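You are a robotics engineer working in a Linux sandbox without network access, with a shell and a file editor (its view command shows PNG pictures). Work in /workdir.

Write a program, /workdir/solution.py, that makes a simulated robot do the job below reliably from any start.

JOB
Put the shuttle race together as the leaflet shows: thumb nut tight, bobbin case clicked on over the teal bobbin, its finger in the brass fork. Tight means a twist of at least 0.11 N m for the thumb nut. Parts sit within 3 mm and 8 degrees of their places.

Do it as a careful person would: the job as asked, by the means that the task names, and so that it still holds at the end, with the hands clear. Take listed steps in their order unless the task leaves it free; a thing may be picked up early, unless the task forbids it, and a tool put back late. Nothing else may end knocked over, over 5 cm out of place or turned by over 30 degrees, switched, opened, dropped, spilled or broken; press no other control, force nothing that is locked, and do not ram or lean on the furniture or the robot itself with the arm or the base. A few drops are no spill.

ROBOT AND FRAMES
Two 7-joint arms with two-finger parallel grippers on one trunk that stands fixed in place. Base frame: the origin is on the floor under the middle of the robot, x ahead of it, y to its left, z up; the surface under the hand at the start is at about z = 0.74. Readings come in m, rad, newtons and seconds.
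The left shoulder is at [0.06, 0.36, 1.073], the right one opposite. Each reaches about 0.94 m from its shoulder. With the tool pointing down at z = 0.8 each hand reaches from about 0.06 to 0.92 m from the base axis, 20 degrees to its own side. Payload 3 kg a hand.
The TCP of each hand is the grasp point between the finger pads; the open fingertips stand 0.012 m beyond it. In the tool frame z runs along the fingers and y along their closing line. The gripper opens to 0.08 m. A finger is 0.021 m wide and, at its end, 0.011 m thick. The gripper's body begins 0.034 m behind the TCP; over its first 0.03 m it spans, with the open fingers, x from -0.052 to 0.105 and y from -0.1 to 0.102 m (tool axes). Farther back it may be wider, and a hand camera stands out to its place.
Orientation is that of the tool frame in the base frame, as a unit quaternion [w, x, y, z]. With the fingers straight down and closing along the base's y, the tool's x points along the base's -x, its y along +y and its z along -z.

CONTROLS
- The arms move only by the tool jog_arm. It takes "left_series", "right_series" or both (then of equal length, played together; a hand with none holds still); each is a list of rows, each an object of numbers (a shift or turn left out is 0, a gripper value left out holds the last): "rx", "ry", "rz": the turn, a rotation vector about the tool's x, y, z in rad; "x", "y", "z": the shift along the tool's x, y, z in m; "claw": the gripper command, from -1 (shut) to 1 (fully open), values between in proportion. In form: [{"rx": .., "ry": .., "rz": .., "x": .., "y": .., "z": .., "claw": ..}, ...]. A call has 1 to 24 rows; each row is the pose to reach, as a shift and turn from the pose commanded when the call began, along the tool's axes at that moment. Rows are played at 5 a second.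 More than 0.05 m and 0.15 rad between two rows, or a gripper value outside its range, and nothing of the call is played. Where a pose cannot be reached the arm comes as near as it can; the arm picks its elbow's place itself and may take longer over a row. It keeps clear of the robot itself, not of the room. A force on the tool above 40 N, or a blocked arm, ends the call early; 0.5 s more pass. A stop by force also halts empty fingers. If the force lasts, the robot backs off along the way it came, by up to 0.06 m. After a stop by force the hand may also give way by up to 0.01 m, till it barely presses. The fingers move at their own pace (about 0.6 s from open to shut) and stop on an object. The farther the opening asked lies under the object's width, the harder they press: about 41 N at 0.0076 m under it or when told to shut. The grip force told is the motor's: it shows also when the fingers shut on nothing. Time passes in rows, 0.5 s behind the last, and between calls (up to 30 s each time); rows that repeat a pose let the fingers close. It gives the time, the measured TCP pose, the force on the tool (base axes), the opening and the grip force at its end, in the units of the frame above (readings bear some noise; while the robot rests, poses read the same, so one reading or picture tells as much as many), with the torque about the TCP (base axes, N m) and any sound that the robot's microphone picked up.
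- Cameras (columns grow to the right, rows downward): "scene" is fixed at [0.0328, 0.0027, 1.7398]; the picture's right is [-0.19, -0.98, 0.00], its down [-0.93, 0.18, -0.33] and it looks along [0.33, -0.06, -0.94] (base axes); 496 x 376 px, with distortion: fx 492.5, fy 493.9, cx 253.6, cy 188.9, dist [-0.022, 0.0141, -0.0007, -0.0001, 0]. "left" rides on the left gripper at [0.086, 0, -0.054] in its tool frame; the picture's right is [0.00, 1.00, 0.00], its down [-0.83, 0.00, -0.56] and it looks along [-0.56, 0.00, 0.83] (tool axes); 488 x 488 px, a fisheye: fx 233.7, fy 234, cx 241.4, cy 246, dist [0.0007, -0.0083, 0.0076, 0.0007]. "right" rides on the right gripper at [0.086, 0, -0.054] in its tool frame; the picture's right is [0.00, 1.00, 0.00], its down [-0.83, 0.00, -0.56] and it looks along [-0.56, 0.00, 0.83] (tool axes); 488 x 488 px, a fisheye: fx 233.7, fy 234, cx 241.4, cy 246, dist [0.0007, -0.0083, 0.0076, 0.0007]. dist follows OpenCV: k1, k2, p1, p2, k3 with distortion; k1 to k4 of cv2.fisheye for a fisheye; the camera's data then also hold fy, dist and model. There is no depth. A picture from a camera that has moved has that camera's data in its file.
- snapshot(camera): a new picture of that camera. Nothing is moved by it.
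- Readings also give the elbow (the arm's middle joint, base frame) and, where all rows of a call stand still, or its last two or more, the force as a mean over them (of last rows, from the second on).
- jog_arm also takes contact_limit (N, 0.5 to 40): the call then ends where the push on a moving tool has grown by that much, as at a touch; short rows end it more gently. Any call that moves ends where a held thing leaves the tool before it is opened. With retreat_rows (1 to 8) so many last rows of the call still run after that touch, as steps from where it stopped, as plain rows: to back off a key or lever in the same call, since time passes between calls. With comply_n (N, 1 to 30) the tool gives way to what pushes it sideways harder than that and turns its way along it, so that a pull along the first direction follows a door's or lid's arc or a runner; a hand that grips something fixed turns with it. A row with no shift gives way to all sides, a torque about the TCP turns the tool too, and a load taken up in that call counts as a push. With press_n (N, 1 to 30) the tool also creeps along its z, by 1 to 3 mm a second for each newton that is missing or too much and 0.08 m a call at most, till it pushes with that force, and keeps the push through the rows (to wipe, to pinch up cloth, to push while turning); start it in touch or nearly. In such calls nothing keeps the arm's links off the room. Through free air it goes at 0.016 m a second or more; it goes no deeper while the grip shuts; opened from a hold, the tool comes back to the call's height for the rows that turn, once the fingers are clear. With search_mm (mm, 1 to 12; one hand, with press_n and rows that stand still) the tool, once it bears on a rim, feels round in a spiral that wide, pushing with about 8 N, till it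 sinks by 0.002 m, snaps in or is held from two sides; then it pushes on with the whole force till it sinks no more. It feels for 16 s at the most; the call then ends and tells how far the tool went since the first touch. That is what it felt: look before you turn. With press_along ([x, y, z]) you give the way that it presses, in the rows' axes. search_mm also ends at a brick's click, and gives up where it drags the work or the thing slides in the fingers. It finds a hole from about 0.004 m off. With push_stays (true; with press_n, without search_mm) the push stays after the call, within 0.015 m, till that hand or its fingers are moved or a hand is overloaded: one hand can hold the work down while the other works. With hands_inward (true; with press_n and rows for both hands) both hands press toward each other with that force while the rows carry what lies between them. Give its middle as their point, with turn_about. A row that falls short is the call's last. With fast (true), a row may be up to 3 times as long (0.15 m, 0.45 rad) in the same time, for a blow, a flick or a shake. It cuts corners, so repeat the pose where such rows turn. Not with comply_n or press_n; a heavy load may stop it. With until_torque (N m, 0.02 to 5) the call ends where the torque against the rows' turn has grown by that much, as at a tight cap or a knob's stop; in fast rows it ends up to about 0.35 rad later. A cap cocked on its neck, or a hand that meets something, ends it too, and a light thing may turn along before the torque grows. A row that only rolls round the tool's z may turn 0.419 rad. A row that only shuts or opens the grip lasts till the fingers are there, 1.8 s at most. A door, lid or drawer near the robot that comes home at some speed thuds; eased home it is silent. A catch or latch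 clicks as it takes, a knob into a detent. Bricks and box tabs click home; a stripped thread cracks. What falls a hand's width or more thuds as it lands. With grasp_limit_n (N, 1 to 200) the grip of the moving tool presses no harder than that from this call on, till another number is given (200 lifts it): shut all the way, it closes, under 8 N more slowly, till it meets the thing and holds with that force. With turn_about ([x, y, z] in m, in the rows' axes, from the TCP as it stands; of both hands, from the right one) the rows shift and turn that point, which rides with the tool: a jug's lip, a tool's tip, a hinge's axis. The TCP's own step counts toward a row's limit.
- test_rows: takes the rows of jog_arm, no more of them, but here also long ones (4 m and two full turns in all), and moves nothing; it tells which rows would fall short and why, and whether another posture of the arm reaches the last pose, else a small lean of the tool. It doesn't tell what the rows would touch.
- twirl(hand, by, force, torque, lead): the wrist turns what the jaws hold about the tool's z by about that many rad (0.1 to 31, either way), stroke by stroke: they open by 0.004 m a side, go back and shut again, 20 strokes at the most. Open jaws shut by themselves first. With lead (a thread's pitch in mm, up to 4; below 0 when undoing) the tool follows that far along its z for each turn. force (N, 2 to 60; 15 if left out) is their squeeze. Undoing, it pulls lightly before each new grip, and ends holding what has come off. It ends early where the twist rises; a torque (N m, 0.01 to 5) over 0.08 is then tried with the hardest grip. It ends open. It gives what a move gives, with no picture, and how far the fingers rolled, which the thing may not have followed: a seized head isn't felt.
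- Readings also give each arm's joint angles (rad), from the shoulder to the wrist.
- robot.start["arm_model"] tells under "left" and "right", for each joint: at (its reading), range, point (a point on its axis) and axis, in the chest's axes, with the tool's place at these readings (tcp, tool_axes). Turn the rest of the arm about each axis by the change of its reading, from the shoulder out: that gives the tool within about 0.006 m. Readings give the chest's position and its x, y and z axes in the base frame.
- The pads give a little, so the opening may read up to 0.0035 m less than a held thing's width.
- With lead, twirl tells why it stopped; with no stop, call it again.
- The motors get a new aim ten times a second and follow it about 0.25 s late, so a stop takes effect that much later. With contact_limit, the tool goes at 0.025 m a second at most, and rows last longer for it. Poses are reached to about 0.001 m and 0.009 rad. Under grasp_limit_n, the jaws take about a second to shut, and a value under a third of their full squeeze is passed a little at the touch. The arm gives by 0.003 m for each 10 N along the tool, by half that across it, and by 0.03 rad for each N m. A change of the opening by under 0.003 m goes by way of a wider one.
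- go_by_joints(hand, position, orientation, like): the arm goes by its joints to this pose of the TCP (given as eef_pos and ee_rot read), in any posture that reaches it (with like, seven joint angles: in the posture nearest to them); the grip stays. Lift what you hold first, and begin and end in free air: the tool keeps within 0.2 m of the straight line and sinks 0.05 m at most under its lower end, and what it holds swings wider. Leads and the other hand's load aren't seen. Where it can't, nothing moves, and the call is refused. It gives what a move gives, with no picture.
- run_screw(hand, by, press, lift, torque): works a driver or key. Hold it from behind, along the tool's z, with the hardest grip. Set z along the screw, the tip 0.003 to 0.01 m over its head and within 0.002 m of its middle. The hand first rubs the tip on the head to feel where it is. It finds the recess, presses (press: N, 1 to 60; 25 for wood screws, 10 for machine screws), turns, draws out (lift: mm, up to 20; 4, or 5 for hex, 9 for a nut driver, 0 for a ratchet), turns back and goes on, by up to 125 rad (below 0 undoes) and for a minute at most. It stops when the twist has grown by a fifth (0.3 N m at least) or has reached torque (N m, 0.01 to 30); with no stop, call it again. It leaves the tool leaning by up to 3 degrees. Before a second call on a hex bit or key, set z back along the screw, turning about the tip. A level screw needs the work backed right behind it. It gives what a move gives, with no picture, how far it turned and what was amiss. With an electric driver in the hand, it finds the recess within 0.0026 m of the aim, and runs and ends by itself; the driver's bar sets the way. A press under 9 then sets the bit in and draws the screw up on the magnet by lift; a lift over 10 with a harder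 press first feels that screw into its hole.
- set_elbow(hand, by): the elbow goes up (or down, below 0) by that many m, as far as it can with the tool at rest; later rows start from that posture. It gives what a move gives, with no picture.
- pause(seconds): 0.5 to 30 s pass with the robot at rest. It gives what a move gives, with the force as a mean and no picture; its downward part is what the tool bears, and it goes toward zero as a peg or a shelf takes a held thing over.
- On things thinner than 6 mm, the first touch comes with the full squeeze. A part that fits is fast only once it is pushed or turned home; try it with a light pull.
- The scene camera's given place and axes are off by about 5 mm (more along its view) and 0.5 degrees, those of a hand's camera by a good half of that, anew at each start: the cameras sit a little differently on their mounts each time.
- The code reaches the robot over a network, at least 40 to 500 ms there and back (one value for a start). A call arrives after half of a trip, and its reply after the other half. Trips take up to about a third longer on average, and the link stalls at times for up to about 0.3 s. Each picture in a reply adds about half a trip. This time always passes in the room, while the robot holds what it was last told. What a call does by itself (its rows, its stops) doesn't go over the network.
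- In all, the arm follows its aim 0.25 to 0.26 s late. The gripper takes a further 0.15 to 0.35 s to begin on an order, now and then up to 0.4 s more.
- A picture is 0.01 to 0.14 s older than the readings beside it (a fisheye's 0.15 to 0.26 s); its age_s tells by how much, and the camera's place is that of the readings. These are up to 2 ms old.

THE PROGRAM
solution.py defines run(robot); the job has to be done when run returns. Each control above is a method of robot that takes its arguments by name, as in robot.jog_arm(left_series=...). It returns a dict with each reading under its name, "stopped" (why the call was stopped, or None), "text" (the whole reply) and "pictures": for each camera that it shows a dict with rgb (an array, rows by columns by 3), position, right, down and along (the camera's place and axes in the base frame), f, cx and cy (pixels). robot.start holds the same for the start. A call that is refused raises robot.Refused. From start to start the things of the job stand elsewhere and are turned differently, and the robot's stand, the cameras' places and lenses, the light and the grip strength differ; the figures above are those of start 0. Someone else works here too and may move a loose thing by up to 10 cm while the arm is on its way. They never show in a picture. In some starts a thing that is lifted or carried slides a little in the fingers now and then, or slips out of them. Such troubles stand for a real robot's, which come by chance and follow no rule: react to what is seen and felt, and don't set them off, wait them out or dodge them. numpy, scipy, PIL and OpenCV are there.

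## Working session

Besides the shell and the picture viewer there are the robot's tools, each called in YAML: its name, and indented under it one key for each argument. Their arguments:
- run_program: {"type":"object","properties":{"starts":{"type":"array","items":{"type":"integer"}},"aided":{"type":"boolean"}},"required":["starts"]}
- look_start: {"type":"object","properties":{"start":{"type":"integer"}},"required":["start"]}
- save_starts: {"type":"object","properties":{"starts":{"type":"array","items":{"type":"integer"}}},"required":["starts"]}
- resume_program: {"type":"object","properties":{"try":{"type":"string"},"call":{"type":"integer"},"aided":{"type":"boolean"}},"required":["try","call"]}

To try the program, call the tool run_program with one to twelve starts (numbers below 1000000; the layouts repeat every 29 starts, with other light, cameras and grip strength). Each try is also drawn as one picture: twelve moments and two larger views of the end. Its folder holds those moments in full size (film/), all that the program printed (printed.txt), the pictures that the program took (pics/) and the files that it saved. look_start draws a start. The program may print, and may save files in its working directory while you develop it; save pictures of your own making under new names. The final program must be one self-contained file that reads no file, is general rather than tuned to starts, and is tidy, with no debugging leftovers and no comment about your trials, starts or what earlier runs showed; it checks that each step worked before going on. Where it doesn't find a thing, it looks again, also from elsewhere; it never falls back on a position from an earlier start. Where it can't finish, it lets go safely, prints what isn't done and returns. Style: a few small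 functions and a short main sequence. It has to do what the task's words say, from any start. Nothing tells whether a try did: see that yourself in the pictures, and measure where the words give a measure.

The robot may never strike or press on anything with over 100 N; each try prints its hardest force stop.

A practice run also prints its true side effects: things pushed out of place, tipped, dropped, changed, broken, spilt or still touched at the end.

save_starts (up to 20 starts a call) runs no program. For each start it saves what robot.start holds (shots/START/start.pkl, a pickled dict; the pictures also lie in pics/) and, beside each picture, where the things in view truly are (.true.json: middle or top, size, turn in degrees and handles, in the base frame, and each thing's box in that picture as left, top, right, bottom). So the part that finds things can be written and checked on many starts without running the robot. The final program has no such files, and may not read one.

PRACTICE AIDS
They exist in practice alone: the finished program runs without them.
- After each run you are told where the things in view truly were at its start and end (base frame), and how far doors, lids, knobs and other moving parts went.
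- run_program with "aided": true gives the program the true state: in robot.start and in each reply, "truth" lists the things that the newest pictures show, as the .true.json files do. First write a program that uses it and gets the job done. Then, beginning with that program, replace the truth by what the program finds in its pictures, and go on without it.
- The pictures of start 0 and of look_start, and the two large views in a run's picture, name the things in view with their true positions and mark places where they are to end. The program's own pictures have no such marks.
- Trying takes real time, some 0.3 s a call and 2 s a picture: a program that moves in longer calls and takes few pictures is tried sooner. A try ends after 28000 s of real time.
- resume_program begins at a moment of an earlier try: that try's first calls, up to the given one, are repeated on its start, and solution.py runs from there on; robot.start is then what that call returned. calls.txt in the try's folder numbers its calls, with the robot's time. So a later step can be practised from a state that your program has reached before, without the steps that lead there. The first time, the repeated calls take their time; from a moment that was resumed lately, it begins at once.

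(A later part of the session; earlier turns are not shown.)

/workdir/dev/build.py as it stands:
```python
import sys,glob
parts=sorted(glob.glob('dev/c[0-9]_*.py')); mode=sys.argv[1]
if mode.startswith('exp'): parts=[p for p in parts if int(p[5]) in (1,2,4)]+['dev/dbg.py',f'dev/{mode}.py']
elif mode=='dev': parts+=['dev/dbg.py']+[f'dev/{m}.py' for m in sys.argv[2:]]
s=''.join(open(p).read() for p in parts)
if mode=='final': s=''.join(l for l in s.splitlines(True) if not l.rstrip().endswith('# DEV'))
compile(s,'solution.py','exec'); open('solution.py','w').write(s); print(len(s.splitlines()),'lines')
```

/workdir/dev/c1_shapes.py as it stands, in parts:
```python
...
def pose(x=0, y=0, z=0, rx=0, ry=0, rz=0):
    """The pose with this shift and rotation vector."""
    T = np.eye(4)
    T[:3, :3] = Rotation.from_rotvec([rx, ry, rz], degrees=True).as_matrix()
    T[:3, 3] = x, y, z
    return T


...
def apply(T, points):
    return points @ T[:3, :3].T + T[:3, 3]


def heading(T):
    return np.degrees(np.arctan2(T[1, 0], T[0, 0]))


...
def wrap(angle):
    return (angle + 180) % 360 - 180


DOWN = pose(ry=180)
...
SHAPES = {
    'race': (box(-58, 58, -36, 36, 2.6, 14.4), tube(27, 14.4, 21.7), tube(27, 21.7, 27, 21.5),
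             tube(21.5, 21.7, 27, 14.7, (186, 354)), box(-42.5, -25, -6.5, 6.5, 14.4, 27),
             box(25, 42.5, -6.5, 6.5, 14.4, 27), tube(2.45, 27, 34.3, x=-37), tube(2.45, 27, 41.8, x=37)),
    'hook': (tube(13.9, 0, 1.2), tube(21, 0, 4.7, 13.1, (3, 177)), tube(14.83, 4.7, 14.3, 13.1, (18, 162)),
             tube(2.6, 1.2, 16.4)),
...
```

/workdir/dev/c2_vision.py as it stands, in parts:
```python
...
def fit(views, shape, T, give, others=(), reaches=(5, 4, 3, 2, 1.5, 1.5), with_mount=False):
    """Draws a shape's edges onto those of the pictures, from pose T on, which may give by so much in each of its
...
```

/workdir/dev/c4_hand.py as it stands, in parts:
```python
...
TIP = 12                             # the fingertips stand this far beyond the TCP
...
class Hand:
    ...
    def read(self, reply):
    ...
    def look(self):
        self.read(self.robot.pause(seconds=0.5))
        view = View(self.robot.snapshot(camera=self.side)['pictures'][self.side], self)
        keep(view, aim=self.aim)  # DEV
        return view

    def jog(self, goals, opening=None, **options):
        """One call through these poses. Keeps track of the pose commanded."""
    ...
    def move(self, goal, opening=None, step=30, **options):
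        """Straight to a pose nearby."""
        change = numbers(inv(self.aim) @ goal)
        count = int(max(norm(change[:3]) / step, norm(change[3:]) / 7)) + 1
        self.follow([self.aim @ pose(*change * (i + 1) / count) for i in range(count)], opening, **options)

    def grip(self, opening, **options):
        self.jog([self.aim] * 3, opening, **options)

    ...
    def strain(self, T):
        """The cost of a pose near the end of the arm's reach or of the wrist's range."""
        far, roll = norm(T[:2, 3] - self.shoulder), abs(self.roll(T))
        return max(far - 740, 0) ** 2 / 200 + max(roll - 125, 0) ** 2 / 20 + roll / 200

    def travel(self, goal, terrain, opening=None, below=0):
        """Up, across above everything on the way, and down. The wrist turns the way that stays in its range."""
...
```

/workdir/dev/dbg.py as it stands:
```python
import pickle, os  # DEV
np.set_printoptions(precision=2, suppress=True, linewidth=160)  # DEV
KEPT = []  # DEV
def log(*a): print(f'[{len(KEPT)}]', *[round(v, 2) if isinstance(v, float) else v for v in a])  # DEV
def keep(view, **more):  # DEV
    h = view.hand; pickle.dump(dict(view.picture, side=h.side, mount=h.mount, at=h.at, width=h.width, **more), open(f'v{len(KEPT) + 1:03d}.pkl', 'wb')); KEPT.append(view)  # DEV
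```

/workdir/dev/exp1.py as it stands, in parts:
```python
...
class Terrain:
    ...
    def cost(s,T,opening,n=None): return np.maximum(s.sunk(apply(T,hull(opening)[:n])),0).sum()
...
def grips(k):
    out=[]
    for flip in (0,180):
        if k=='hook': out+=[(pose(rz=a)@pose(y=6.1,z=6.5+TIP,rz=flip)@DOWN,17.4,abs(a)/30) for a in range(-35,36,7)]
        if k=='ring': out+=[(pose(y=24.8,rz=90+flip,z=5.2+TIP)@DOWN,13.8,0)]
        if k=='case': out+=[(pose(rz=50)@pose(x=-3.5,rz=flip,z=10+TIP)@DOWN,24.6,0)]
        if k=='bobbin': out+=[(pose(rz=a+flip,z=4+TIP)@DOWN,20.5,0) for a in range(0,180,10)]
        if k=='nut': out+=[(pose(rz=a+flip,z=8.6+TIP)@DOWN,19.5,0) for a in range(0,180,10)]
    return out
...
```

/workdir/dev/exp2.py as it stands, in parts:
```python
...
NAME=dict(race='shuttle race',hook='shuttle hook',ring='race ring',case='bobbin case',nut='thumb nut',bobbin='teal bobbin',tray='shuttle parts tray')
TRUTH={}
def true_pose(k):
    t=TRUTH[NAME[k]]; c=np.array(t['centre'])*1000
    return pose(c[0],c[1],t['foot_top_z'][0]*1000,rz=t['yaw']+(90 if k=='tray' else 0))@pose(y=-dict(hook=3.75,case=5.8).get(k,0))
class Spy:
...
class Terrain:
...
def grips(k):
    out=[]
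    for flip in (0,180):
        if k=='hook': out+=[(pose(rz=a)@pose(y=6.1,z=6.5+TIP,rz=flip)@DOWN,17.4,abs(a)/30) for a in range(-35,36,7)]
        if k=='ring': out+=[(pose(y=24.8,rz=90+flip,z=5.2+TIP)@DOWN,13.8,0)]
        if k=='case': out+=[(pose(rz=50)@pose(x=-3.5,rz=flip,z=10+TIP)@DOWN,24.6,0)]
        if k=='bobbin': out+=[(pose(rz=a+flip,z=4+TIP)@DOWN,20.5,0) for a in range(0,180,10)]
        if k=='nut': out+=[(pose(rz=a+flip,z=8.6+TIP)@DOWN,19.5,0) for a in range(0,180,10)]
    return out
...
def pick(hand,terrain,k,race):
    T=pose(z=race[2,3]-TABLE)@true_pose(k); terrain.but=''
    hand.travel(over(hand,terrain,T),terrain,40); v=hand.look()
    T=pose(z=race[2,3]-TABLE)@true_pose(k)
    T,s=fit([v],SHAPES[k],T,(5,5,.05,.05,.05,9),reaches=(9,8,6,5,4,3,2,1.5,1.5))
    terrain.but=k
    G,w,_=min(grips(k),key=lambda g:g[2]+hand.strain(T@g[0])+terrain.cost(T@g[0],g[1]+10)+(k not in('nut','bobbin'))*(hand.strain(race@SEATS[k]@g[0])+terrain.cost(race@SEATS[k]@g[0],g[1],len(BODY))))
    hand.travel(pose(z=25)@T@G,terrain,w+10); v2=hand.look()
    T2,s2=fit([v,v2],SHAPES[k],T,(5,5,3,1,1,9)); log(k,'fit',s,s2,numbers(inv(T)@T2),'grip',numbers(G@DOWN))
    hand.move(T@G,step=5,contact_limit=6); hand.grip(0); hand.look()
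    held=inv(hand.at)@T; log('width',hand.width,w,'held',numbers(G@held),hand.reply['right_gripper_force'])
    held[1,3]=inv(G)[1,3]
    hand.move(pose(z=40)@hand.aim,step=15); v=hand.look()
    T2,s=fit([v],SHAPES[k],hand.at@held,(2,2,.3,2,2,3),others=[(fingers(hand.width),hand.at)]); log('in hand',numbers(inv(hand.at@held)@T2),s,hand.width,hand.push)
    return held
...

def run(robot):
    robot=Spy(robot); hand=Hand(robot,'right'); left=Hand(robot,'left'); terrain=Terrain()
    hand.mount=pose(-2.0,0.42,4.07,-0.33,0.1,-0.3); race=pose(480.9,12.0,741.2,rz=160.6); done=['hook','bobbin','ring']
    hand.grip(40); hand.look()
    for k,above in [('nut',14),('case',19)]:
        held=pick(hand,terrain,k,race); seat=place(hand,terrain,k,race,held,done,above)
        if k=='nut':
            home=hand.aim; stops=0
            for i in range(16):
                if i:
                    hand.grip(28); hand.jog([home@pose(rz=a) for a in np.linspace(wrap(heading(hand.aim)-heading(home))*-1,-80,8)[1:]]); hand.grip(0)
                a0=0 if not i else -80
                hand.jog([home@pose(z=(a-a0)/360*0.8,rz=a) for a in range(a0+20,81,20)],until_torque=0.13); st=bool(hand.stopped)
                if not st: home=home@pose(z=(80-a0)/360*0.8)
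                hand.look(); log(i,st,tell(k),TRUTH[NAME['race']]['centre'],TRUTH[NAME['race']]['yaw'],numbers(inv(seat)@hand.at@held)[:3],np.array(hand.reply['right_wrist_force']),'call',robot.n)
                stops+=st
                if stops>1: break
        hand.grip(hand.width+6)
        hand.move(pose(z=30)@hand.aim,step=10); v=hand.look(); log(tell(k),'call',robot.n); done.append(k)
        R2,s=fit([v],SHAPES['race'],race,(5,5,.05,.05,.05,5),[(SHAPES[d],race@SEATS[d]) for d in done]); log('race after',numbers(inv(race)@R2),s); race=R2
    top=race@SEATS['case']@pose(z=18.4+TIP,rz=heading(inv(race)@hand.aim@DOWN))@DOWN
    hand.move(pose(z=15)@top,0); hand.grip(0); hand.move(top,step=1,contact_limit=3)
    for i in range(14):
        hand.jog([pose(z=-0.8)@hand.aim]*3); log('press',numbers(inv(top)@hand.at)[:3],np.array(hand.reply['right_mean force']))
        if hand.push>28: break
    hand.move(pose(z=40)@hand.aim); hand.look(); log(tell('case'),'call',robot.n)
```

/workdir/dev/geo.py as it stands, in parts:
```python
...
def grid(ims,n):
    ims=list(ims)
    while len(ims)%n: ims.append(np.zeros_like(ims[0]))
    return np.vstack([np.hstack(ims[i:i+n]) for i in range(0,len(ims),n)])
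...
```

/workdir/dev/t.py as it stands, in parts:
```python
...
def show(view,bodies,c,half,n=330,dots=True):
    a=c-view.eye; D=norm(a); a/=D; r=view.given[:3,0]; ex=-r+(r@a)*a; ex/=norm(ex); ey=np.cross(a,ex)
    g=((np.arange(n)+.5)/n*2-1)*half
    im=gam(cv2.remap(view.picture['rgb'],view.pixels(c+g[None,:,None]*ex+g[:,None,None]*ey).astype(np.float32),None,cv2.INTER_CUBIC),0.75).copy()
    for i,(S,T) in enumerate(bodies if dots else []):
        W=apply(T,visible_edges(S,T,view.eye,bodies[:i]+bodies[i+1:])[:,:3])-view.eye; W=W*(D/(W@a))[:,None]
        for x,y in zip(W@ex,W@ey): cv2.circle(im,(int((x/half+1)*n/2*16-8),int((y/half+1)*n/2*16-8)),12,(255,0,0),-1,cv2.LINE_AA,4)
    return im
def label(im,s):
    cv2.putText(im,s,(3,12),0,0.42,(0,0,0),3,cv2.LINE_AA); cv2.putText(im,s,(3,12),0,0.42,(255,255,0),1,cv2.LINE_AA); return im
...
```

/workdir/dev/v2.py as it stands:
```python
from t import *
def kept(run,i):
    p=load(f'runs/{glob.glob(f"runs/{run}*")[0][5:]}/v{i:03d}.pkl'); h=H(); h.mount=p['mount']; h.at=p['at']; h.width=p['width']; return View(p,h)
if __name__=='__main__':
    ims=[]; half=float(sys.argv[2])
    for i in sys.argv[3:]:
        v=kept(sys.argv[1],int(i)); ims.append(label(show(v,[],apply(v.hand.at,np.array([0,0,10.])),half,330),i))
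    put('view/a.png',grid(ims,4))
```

resume_program:
  try: "018_start2"
  call: 122
  aided: true

```text
start 2: the program crashed; ended at 179 s after 17 calls; force stops 0; side effects: none; picture: runs/020_start2/film.png
truly, at the start (base frame, m): shuttle race middle [0.481, 0.012, 0.761], turned 160.0 degrees; shuttle hook middle [0.629, 0.013, 0.749], turned -20.0 degrees; teal bobbin middle [0.65, -0.106, 0.746], turned 116.0 degrees; race ring middle [0.468, 0.131, 0.746], turned -88.0 degrees; thumb nut middle [0.534, 0.12, 0.748], turned 28.0 degrees; bobbin case middle [0.516, -0.344, 0.749], turned 176.0 degrees; shuttle parts tray middle [0.48, -0.204, 0.747], turned -89.0 degrees; yellow t-shirt middle [0.756, 0.35, 0.777]; leaflet middle [0.806, -0.072, 0.873], turned -92.0 degrees; green long-sleeved top middle [0.753, -0.453, 0.769]
truly, at the end (base frame, m): shuttle race middle [0.481, 0.012, 0.761], turned 160.0 degrees; shuttle hook middle [0.479, 0.009, 0.771], turned 160.0 degrees; teal bobbin middle [0.481, 0.012, 0.77], turned 152.0 degrees; race ring middle [0.481, 0.013, 0.774], turned 161.0 degrees; thumb nut middle [0.573, 0.023, 0.748], turned 153.0 degrees; bobbin case middle [0.516, -0.344, 0.749], turned 176.0 degrees; yellow t-shirt middle [0.756, 0.35, 0.777]; leaflet middle [0.806, -0.072, 0.873], turned -92.0 degrees; shuttle parts tray middle [0.48, -0.204, 0.747], turned -89.0 degrees
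[3] nut fit 0.67 0.54 [ 0.09  0.03 -0.07  0.09 -0.3  -0.32] grip [ 0.   0.  20.6  0.  -0.  20. ]
[4] width 18.6 19.5 held [ 1.24 -0.97  0.4   0.09 -0.24 -0.09] 21.1
[5] in hand [ 0.73  0.04  0.02 -0.07  0.2   0.  ] 0.06 0.1 -0.2
[5]   jog stopped in row 1 (right hand): the held thing left the tool; the commanded pose is now the measured one [-129.87   15.68   23.73   -0.03   -0.15   -8.23] {}
Traceback (most recent call last):
  File "solution.py", line 451, in run
    held=pick(hand,terrain,k,race); seat=place(hand,terrain,k,race,held,done,above)
                                         ~~~~~^^^^^^^^^^^^^^^^^^^^^^^^^^^^^^^^^^^^^
  File "solution.py", line 434, in place
    hand.travel(pose(z=above+20)@seat@inv(held),terrain,below=12); v=hand.look()
    ~~~~~~~~~~~^^^^^^^^^^^^^^^^^^^^^^^^^^^^^^^^^^^^^^^^^^^^^^^^^^
  File "solution.py", line 350, in travel
    raise Trouble('the hand did not get where it was sent')
<run_path>.Trouble: the hand did not get where it was sent
```

```bash
cd /workdir; cut -c1-200 runs/020_start2/printed.txt | head -30
```

```text
[3] nut fit 0.67 0.54 [ 0.09  0.03 -0.07  0.09 -0.3  -0.32] grip [ 0.   0.  20.6  0.  -0.  20. ]
[4] width 18.6 19.5 held [ 1.24 -0.97  0.4   0.09 -0.24 -0.09] 21.1
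[5] in hand [ 0.73  0.04  0.02 -0.07  0.2   0.  ] 0.06 0.1 -0.2
[5]   jog stopped in row 1 (right hand): the held thing left the tool; the commanded pose is now the measured one [-129.87   15.68   23.73   -0.03   -0.15   -8.23] {}
Traceback (most recent call last):
  File "solution.py", line 451, in run
    held=pick(hand,terrain,k,race); seat=place(hand,terrain,k,race,held,done,above)
                                         ~~~~~^^^^^^^^^^^^^^^^^^^^^^^^^^^^^^^^^^^^^
  File "solution.py", line 434, in place
    hand.travel(pose(z=above+20)@seat@inv(held),terrain,below=12); v=hand.look()
    ~~~~~~~~~~~^^^^^^^^^^^^^^^^^^^^^^^^^^^^^^^^^^^^^^^^^^^^^^^^^^
  File "solution.py", line 350, in travel
    raise Trouble('the hand did not get where it was sent')
<run_path>.Trouble: the hand did not get where it was sent
```

```bash
cd /workdir; cat > dev/t3.py <<'E'
from v2 import *
ims=[]
for run,i in [('014',29),('014',30),('018',29),('018',30),('019',4),('019',5),('020',4),('020',5)]:
    v=kept(run,i); ims.append(label(show(v,[],apply(v.hand.at,np.array([0,0,10.])),24 if v.hand.width>5 else 70,330),f'{run} {i} w={v.hand.width:.1f}'))
put('view/a.png',grid(ims,4))
E
python3 dev/t3.py; cat runs/020_start2/calls.txt | tail -20; ls runs/020_start2 runs/020_start2/film
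```

```text
120 159.4 s pause
121 159.5 s snapshot
122 160.4 s jog_arm
123 162.0 s jog_arm
124 163.1 s pause
125 163.2 s snapshot
126 165.6 s jog_arm
127 166.7 s pause
128 166.8 s snapshot
129 169.7 s jog_arm
130 170.8 s pause
131 170.9 s snapshot
132 172.9 s jog_arm
133 174.3 s jog_arm
134 175.4 s pause
135 175.5 s snapshot
136 176.8 s jog_arm
137 177.9 s pause
138 178.0 s snapshot
139 178.9 s jog_arm
runs/020_start2:
calls.txt
film
film.png
pics
printed.txt
solution.py
v001.pkl
v002.pkl
v003.pkl
v004.pkl
v005.pkl

runs/020_start2/film:
00_144s.png
01_144s.png
02_152s.png
03_152s.png
04_152s.png
05_162s.png
06_162s.png
07_171s.png
08_171s.png
09_171s.png
10_179s.png
11_179s.png
```

View /workdir/view/a.png

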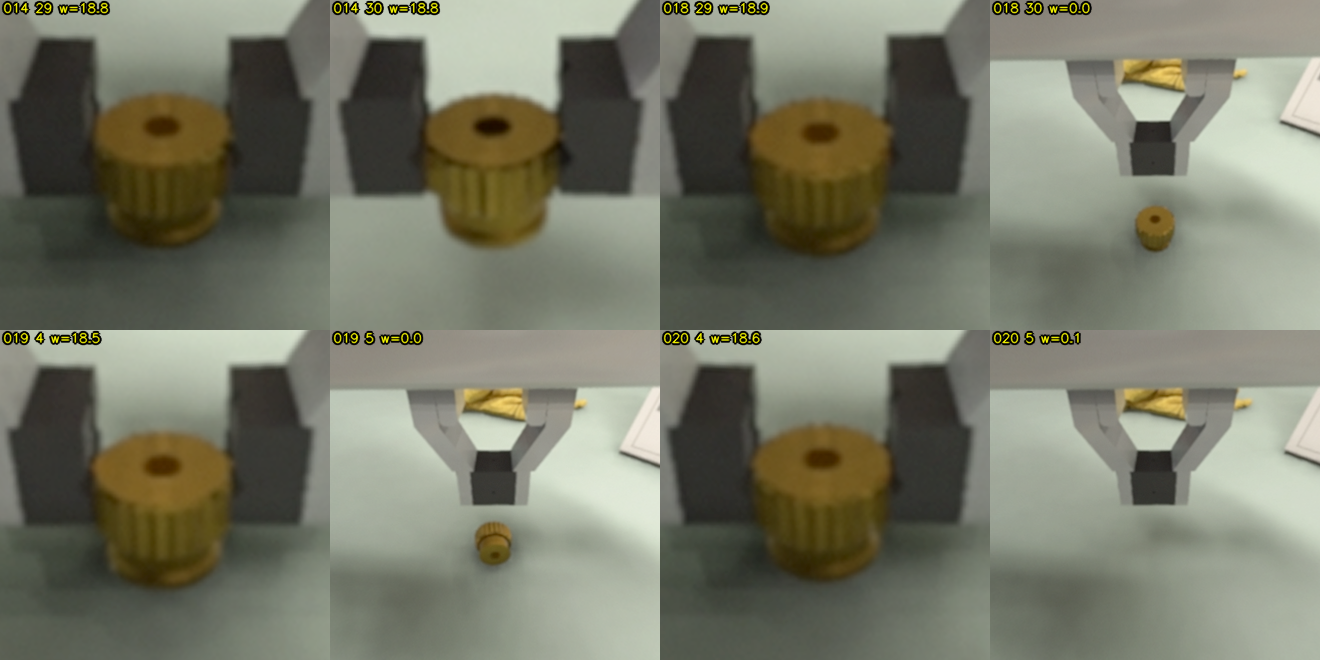

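```bash
cd /workdir; python3 - <<'E'
s=open('dev/exp2.py').read()
open('dev/exp3.py','w').write(s[:s.index('def run(')]+'''
def run(robot):
    robot=Spy(robot); hand=Hand(robot,'right'); terrain=Terrain(); hand.mount=pose(-2.0,0.42,4.07,-0.33,0.1,-0.3)
    hand.grip(40); hand.look()
    for tip in (2,2,6,6,8.6,8.6,8.6):
        if TRUTH[NAME['nut']]['tilt']>10: break
        T=pose(z=1.2)@true_pose('nut'); T=pose(*T[:3,3],rz=40); G=pose(z=tip+TIP)@DOWN; terrain.but='nut'
        hand.travel(pose(z=25)@T@G,terrain,32); v=hand.look(); T,s=fit([v],SHAPES['nut'],T,(5,5,.05,.05,.05,1))
        hand.move(T@G,step=8); hand.grip(0); w=[hand.width]
        for i in range(6):
            hand.move(pose(z=8)@hand.aim); w.append(hand.width)
            if hand.width<5: break
        hand.look(); w.append(hand.width); log(tip,np.array(w),TRUTH[NAME['nut']])
        if hand.width>5: hand.move(T@G,step=10)
        hand.grip(32); hand.move(pose(z=25)@hand.aim); hand.look()
''')
E
python3 dev/build.py exp3
```

```text
460 lines
```

resume_program:
  try: "018_start2"
  call: 122
  aided: true

```text
start 2: the program ran to its end; ended at 179 s after 20 calls; force stops 0; side effects: none; picture: runs/021_start2/film.png
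truly, at the start (base frame, m): shuttle race middle [0.481, 0.012, 0.761], turned 160.0 degrees; shuttle hook middle [0.629, 0.013, 0.749], turned -20.0 degrees; teal bobbin middle [0.65, -0.106, 0.746], turned 116.0 degrees; race ring middle [0.468, 0.131, 0.746], turned -88.0 degrees; thumb nut middle [0.534, 0.12, 0.748], turned 28.0 degrees; bobbin case middle [0.516, -0.344, 0.749], turned 176.0 degrees; shuttle parts tray middle [0.48, -0.204, 0.747], turned -89.0 degrees; yellow t-shirt middle [0.756, 0.35, 0.777]; leaflet middle [0.806, -0.072, 0.873], turned -92.0 degrees; green long-sleeved top middle [0.753, -0.453, 0.769]
truly, at the end (base frame, m): shuttle race middle [0.481, 0.012, 0.761], turned 160.0 degrees; shuttle hook middle [0.479, 0.009, 0.771], turned 160.0 degrees; teal bobbin middle [0.481, 0.012, 0.77], turned 152.0 degrees; race ring middle [0.481, 0.013, 0.774], turned 161.0 degrees; thumb nut middle [0.64, 0.288, 0.75], turned 33.0 degrees; bobbin case middle [0.516, -0.344, 0.749], turned 176.0 degrees; yellow t-shirt middle [0.756, 0.35, 0.777]; leaflet middle [0.806, -0.072, 0.873], turned -92.0 degrees; shuttle parts tray middle [0.48, -0.204, 0.747], turned -89.0 degrees
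[3] 2 [18.5 18.5 18.5 18.5 18.5 18.5 19.6  0. ] {'name': 'thumb nut', 'centre': [0.679, 0.313, 0.75], 'size': [0.02, 0.02, 0.016], 'yaw': -148.0, 'tilt': 90, 'foot_top_z': [0.736, 0.764]}
```

```bash
cd /workdir; sed -i 's/for tip in (2,2,6,6,8.6,8.6,8.6)/for tip in (8,8,8,8,8)/; s/hand.grip(0); w=/hand.grip(15.5); log(hand.reply["right_gripper_force"]); w=/; s/hand.width<5/hand.width<17/; s/hand.width>5/hand.width>17/; s/range(6):/range(4):/; s/pose(z=8)@hand.aim/pose(z=15)@hand.aim/' dev/exp3.py; python3 dev/build.py exp3
```

```text
460 lines
```

resume_program:
  try: "018_start2"
  call: 122
  aided: true

```text
start 2: the program ran to its end; ended at 242 s after 83 calls; force stops 0; side effects: none; picture: runs/022_start2/film.png
truly, at the start (base frame, m): shuttle race middle [0.481, 0.012, 0.761], turned 160.0 degrees; shuttle hook middle [0.629, 0.013, 0.749], turned -20.0 degrees; teal bobbin middle [0.65, -0.106, 0.746], turned 116.0 degrees; race ring middle [0.468, 0.131, 0.746], turned -88.0 degrees; thumb nut middle [0.534, 0.12, 0.748], turned 28.0 degrees; bobbin case middle [0.516, -0.344, 0.749], turned 176.0 degrees; shuttle parts tray middle [0.48, -0.204, 0.747], turned -89.0 degrees; yellow t-shirt middle [0.756, 0.35, 0.777]; leaflet middle [0.806, -0.072, 0.873], turned -92.0 degrees; green long-sleeved top middle [0.753, -0.453, 0.769]
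truly, at the end (base frame, m): shuttle race middle [0.481, 0.012, 0.761], turned 160.0 degrees; shuttle hook middle [0.479, 0.009, 0.771], turned 160.0 degrees; teal bobbin middle [0.481, 0.012, 0.77], turned 152.0 degrees; race ring middle [0.481, 0.013, 0.774], turned 161.0 degrees; thumb nut middle [0.531, 0.124, 0.748], turned 25.0 degrees; bobbin case middle [0.516, -0.344, 0.749], turned 176.0 degrees; yellow t-shirt middle [0.756, 0.35, 0.777]; leaflet middle [0.806, -0.072, 0.873], turned -92.0 degrees; shuttle parts tray middle [0.48, -0.204, 0.747], turned -89.0 degrees
[2] 12.5
[3] 8 [19.1 19.1 19.1 19.1 19.1 19.1] {'name': 'thumb nut', 'centre': [0.534, 0.12, 0.806], 'size': [0.02, 0.02, 0.016], 'yaw': 27.0, 'tilt': 1, 'foot_top_z': [0.797, 0.814]}
[5] 12.8
[6] 8 [19.1 19.1 19.1 19.1 19.1 19.1] {'name': 'thumb nut', 'centre': [0.534, 0.121, 0.808], 'size': [0.02, 0.02, 0.016], 'yaw': 25.0, 'tilt': 0, 'foot_top_z': [0.8, 0.816]}
[8] 11.9
[9] 8 [19.4 19.4 19.4 19.4 19.4 19.4] {'name': 'thumb nut', 'centre': [0.533, 0.121, 0.809], 'size': [0.02, 0.02, 0.016], 'yaw': 25.0, 'tilt': 0, 'foot_top_z': [0.801, 0.817]}
[11] 12.6
[12] 8 [18.7 18.7 18.7 18.7 18.7 18.7] {'name': 'thumb nut', 'centre': [0.532, 0.123, 0.808], 'size': [0.02, 0.02, 0.016], 'yaw': 25.0, 'tilt': 0, 'foot_top_z': [0.8, 0.816]}
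[14] 12.5
[15] 8 [18.8 18.8 18.8 18.8 18.8 18.8] {'name': 'thumb nut', 'centre': [0.532, 0.124, 0.808], 'size': [0.02, 0.02, 0.016], 'yaw': 25.0, 'tilt': 0, 'foot_top_z': [0.8, 0.816]}
```

```bash
cd /workdir; python3 - <<'E'
s=open('dev/exp2.py').read()
s=s.replace("hand.grip(0); hand.look()\n    held","hand.grip(w-4.2); hand.look()\n    held").replace("z=8.6+TIP","z=4+TIP").replace("[('nut',14),","[('nut',18),")
s=s.replace("home=hand.aim; stops=0","home=seat@pose(z=5.5+7+TIP,rz=heading(inv(seat)@hand.aim@DOWN))@DOWN; stops=0")
s=s.replace("""                if i:
                    hand.grip(28); hand.jog([home@pose(rz=a) for a in np.linspace(wrap(heading(hand.aim)-heading(home))*-1,-80,8)[1:]]); hand.grip(0)
                a0=0 if not i else -80
""","""                hand.grip(28); hand.move(home@pose(rz=-80)); hand.grip(15 if not stops else 0)
                a0=-80
""").replace("hand.look(); log(i,st,","(i%3==0 or st) and hand.look(); log(i,st,").replace("stops>1","stops>2").replace("range(16)","range(20)")
open('dev/exp2.py','w').write(s)
E
python3 dev/build.py exp2
```

```text
470 lines
```

resume_program:
  try: "018_start2"
  call: 122
  aided: true

```text
start 2: the program ran to its end; ended at 466 s after 187 calls; force stops 0; side effects: none; picture: runs/023_start2/film.png
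truly, at the start (base frame, m): shuttle race middle [0.481, 0.012, 0.761], turned 160.0 degrees; shuttle hook middle [0.629, 0.013, 0.749], turned -20.0 degrees; teal bobbin middle [0.65, -0.106, 0.746], turned 116.0 degrees; race ring middle [0.468, 0.131, 0.746], turned -88.0 degrees; thumb nut middle [0.534, 0.12, 0.748], turned 28.0 degrees; bobbin case middle [0.516, -0.344, 0.749], turned 176.0 degrees; shuttle parts tray middle [0.48, -0.204, 0.747], turned -89.0 degrees; yellow t-shirt middle [0.756, 0.35, 0.777]; leaflet middle [0.806, -0.072, 0.873], turned -92.0 degrees; green long-sleeved top middle [0.753, -0.453, 0.769]
truly, at the end (base frame, m): shuttle race middle [0.48, 0.013, 0.761], turned 160.0 degrees; shuttle hook middle [0.479, 0.011, 0.771], turned 159.0 degrees; teal bobbin middle [0.481, 0.014, 0.77], turned 151.0 degrees; race ring middle [0.48, 0.014, 0.774], turned 160.0 degrees; thumb nut middle [0.446, 0.026, 0.781], turned 3.0 degrees; bobbin case middle [0.49, -0.33, 0.754], turned -95.0 degrees; shuttle parts tray middle [0.48, -0.204, 0.747], turned -89.0 degrees; leaflet middle [0.806, -0.072, 0.873], turned -92.0 degrees; yellow t-shirt middle [0.756, 0.35, 0.777]
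 33.  , -157.  ]), 'tilt', 0] [0.48, 0.013, 0.761] 161.0 [-0.89  1.41  3.6 ] [-1.6 -0.5  0.9] call 125
[14]   jog stopped in row 3 (right hand): the torque grew by the amount asked; the commanded pose is now the measured one [  -0.4    -0.18    0.21   -0.28    0.1  -142.86] {'until_torque': 0.13}
[15] 17 True ['nut', array([  36.4 ,   -0.59,   33.  , -157.  ]), 'tilt', 0] [0.48, 0.013, 0.761] 160.0 [0.04 0.58 3.2 ] [-1.2  2.   0.2] call 131
[16] ['nut', array([  36.4 ,   -0.59,   33.  , -157.  ]), 'tilt', 0] call 135
[16] race after [ 1.28 -1.63 -0.02  0.01 -0.01 -0.55] 0.47
[18] case fit 0.47 0.4 [ 0.26 -0.38  0.79 -0.75 -0.4   0.09] grip [  -2.25   -2.68   22.     -0.     -0.   -130.  ]
[19] width 23.9 24.6 held [-1.76 -0.84  0.18  0.   -0.    0.21] 12.9
[19]   jog stopped in row 3 (right hand): the held thing left the tool; the commanded pose is now the measured one [ 2.91  0.53  0.28  0.15 -0.06  0.21] {}
[20] in hand [ 0.15 -0.38  0.02 -0.66  0.21  1.01] 0.19 20.5 -0.2
[21] race again [-0.54 -0.24 -0.    0.01  0.   -0.11] 0.41
[21] in hand [ 0.19 -0.22 -0.   -0.25 -0.28 -0.93] 0.13 20.5 0.8
[21]   jog stopped in row 3 (right hand): the force on the tool changed by as much as was asked; the commanded pose now l [-0.35 -0.12 -2.2  -0.03  0.1  -0.06] {'contact_limit': 4}
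[21]   down 1.0 [-0.28 -0.17  3.2   0.05 -0.09  0.06] [ 0.2  0.2 -0.7] None
[22] ['case', array([-121.11,  320.4 ,   -1.  ,  105.  ]), 'tilt', 145] call 163
[23] ['case', array([-121.11,  320.4 ,   -1.  ,  105.  ]), 'tilt', 145] call 167
[23] race after [-0.39 -0.36  0.    0.01  0.01 -0.11] 0.42
[23] press [-0.9  -0.16  0.78] [-0.25  0.17  0.1 ]
[23] press [-1.08 -0.26  1.78] [-0.2   0.13 -0.19]
[23] press [-1.08 -0.26  1.78] [ 0.06 -0.09  0.23]
[23] press [-0.39 -0.45  3.28] [-0.01 -0.19  1.05]
[23] press [-0.39 -0.45  3.38] [-0.59 -0.25  2.71]
[23] press [-0.53 -0.41  3.38] [-0.7  -1.21  4.94]
[23] press [-0.53 -0.41  3.38] [ 0.2  -0.12  6.63]
[23] press [-0.53 -0.41  3.38] [ 0.04 -0.05  6.43]
[23] press [-0.8  -0.34  3.48] [-2.06 -1.8   9.96]
[23] press [-0.85 -0.25  3.48] [-0.88 -1.15 11.11]
[23] press [-0.85 -0.25  3.58] [-1.35 -1.97 13.63]
[23]   jog None [-0.99 -0.22 -6.02  0.01 -0.13 -0.06] {}
[23] press [-0.99 -0.21  3.58] [-1.14 -1.46 13.63]
[23] press [-1.13 -0.18  3.38] [-2.25 -2.39 15.71]
[23] press [-1.18 -0.09  3.48] [-2.83 -3.26 18.21]
[23]   jog None [ 0.93  0.42  6.4  -0.06  0.22  0.  ] {}
[24] ['case', array([-121.11,  320.4 ,   -1.  ,  105.  ]), 'tilt', 145] call 187
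```

```bash
cd /workdir; cut -c1-200 runs/023_start2/printed.txt | head -36
```

```text
[3] nut fit 0.64 0.52 [ 0.   -0.25 -0.26 -0.59  0.09 -0.96] grip [ 0.  0. 16.  0. -0. 20.]
[4] width 18.8 19.5 held [ 1.36 -1.    0.6  -0.13 -0.1  -0.18] 12.4
[5] in hand [-0.25 -0.03  0.14 -0.78  1.33  0.01] 0.52 18.8 0.1
[6] race again [-0.13 -1.29 -0.01  0.01 -0.    0.23] 0.53
[6] in hand [-0.16  0.22  0.08 -1.04  1.22  0.  ] 0.56 18.8 -0.4
[6]   jog stopped in row 3 (right hand): the force on the tool changed by as much as was asked; the commanded pose now l [ 0.12  0.68 -0.6   0.03  0.27 -0.18] {'contact_limit': 4}
[6]   down 6.0 [-0.41  0.57  6.6  -0.12  0.24  0.18] [ 0.9 -0.5 -1.4] None
[7] ['nut', array([  36.38,   -1.22,   38.  , -137.  ]), 'tilt', 0] call 28
[8] 0 False ['nut', array([36.38, -1.22, 37.  , 61.  ]), 'tilt', 0] [0.48, 0.012, 0.761] 161.0 [ 0.19 -0.49  8.8 ] [ 3.3  2.8 -0.5] call 34
[8] 1 False ['nut', array([ 37.  ,   0.05,  37.  , -97.  ]), 'tilt', 0] [0.48, 0.012, 0.761] 161.0 [-0.3  -0.79  8.3 ] [ 1.8 -1.4  0.2] call 39
[8] 2 False ['nut', array([ 37.  ,   0.05,  37.  , 113.  ]), 'tilt', 0] [0.48, 0.012, 0.761] 161.0 [-0.64 -0.01  7.8 ] [-0.2  1.4  0.1] call 44
[9] 3 False ['nut', array([ 37.  ,   0.05,  36.  , -38.  ]), 'tilt', 0] [0.48, 0.012, 0.761] 161.0 [-0.61 -0.12  6.8 ] [ 0.3 -0.7  0.2] call 51
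[9] 4 False ['nut', array([ 37.  ,   0.05,  36.  , 165.  ]), 'tilt', 0] [0.48, 0.012, 0.761] 161.0 [-0.13 -1.08  7.5 ] [ 1.6 -1.8  0.4] call 56
[9] 5 False ['nut', array([37.  ,  0.05, 36.  ,  5.  ]), 'tilt', 0] [0.48, 0.012, 0.761] 161.0 [-0.09 -0.79  6.7 ] [ 0.6 -2.8  0. ] call 61
[10] 6 False ['nut', array([  37.  ,    0.05,   35.  , -155.  ]), 'tilt', 0] [0.48, 0.012, 0.761] 161.0 [-0.44 -0.87  6.2 ] [ 1.1 -2.2  0.4] call 68
[10] 7 False ['nut', array([37.  ,  0.05, 35.  , 54.  ]), 'tilt', 0] [0.48, 0.012, 0.761] 161.0 [-0.44 -0.87  5.5 ] [ 1.1 -1.7  0. ] call 73
[10] 8 False ['nut', array([ 37.  ,   0.05,  35.  , -97.  ]), 'tilt', 0] [0.48, 0.012, 0.761] 161.0 [-0.4  -1.11  4.9 ] [ 0.7 -2.3  0.4] call 78
[11] 9 False ['nut', array([ 37.  ,   0.05,  34.  , 112.  ]), 'tilt', 0] [0.48, 0.012, 0.761] 161.0 [-0.03 -1.05  4.7 ] [ 1.1 -2.1  0.3] call 85
[11] 10 False ['nut', array([ 37.  ,   0.05,  34.  , -38.  ]), 'tilt', 0] [0.48, 0.012, 0.761] 161.0 [-0.24 -1.16  3.9 ] [ 2.  -2.9 -0.4] call 90
[11] 11 False ['nut', array([ 37.  ,   0.05,  34.  , 173.  ]), 'tilt', 0] [0.48, 0.012, 0.761] 161.0 [-0.76 -0.16  4.09] [ 0.5  0.6 -0.4] call 95
[12] 12 False ['nut', array([37.  ,  0.05, 33.  , 22.  ]), 'tilt', 0] [0.48, 0.012, 0.761] 161.0 [-0.02 -1.55  3.2 ] [ 1.1 -1.9  0.1] call 102
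[12] 13 False ['nut', array([  37.  ,    0.05,   33.  , -127.  ]), 'tilt', 0] [0.48, 0.012, 0.761] 161.0 [-0.3  -1.39  2.8 ] [ 1.4 -1.6  0.1] call 107
[12] 14 False ['nut', array([  37.  ,    0.05,   33.  , -149.  ]), 'tilt', 0] [0.48, 0.012, 0.761] 161.0 [-0.4  -0.62  2.8 ] [ 1.  -2.2  0.3] call 112
[12]   jog stopped in row 2 (right hand): the torque grew by the amount asked; the commanded pose is now the measured one [   0.97   -0.39    0.71   -0.04    0.34 -149.83] {'until_torque': 0.13}
[13] 15 True ['nut', array([  37.  ,    0.05,   33.  , -152.  ]), 'tilt', 0] [0.48, 0.012, 0.761] 161.0 [-0.91  1.59  2.7 ] [ 0.4 -0.9  0.6] call 119
[13]   jog stopped in row 2 (right hand): the torque grew by the amount asked; the commanded pose is now the measured one [   0.84   -0.55   -0.19    0.05    0.15 -148.5 ] {'until_torque': 0.13}
[14] 16 True ['nut', array([  37.  ,    0.05,   33.  , -157.  ]), 'tilt', 0] [0.48, 0.013, 0.761] 161.0 [-0.89  1.41  3.6 ] [-1.6 -0.5  0.9] call 125
[14]   jog stopped in row 3 (right hand): the torque grew by the amount asked; the commanded pose is now the measured one [  -0.4    -0.18    0.21   -0.28    0.1  -142.86] {'until_torque': 0.13}
[15] 17 True ['nut', array([  36.4 ,   -0.59,   33.  , -157.  ]), 'tilt', 0] [0.48, 0.013, 0.761] 160.0 [0.04 0.58 3.2 ] [-1.2  2.   0.2] call 131
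[16] ['nut', array([  36.4 ,   -0.59,   33.  , -157.  ]), 'tilt', 0] call 135
[16] race after [ 1.28 -1.63 -0.02  0.01 -0.01 -0.55] 0.47
[18] case fit 0.47 0.4 [ 0.26 -0.38  0.79 -0.75 -0.4   0.09] grip [  -2.25   -2.68   22.     -0.     -0.   -130.  ]
[19] width 23.9 24.6 held [-1.76 -0.84  0.18  0.   -0.    0.21] 12.9
[19]   jog stopped in row 3 (right hand): the held thing left the tool; the commanded pose is now the measured one [ 2.91  0.53  0.28  0.15 -0.06  0.21] {}
[20] in hand [ 0.15 -0.38  0.02 -0.66  0.21  1.01] 0.19 20.5 -0.2
[21] race again [-0.54 -0.24 -0.    0.01  0.   -0.11] 0.41
```

```bash
cd /workdir; python3 - <<'E'
s=open('dev/exp1.py').read()
s=s.replace("z=8.6+TIP","z=3+TIP").replace("z=4+TIP","z=1.5+TIP").replace("pose(x=-3.5,rz=flip,z=10+TIP)","pose(rz=flip,z=6+TIP)")
open('dev/exp3.py','w').write(s[:s.index('def run(')]+'''
def run(robot):
    robot=Spy(robot); hand=Hand(robot,'right'); left=Hand(robot,'left'); terrain=Terrain(); left.move(pose(400,500,1050)@DOWN)
    def rel(k): return apply(inv(hand.at),np.array(TRUTH[NAME[k]]['centre'])*1000)
    for k,hard in [('hook',0),('bobbin',0),('ring',0),('nut',0),('case',0),('nut',1),('case',1),('bobbin',1)]:
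        if TRUTH[NAME[k]]['tilt']>5: continue
        terrain.but=k
        for i in range(2):
            T=pose(z=1)@true_pose(k); G,w,_=min(grips(k),key=lambda g:g[2]+hand.strain(T@g[0])+terrain.cost(T@g[0],g[1]+10))
            hand.travel(pose(z=25)@T@G,terrain,w+10); hand.look()
            if norm((pose(z=1)@true_pose(k)-T)[:3,3])<3: break
        hand.move(T@G,step=8); hand.grip(0 if hard else w-4.2); hand.look(); r0=rel(k); out=[hand.width]
        for goal in [pose(z=20),pose(z=40),pose(z=60),pose(x=-80,z=60),pose(z=60)]:
            hand.move(goal@T@G); out.append(hand.width)
            if hand.stopped: break
        hand.look(); log(k,hard,np.array(out),'slid',rel(k)-r0,'tilt',TRUTH[NAME[k]]['tilt'],hand.reply['right_gripper_force'],'t',hand.reply['time_s'])
        if hand.width>w-3: hand.move(pose(z=1)@T@G,step=10,contact_limit=5)
        hand.grip(w+10); hand.move(pose(z=25)@hand.aim)
''')
E
python3 dev/build.py exp3
```

```text
462 lines
```

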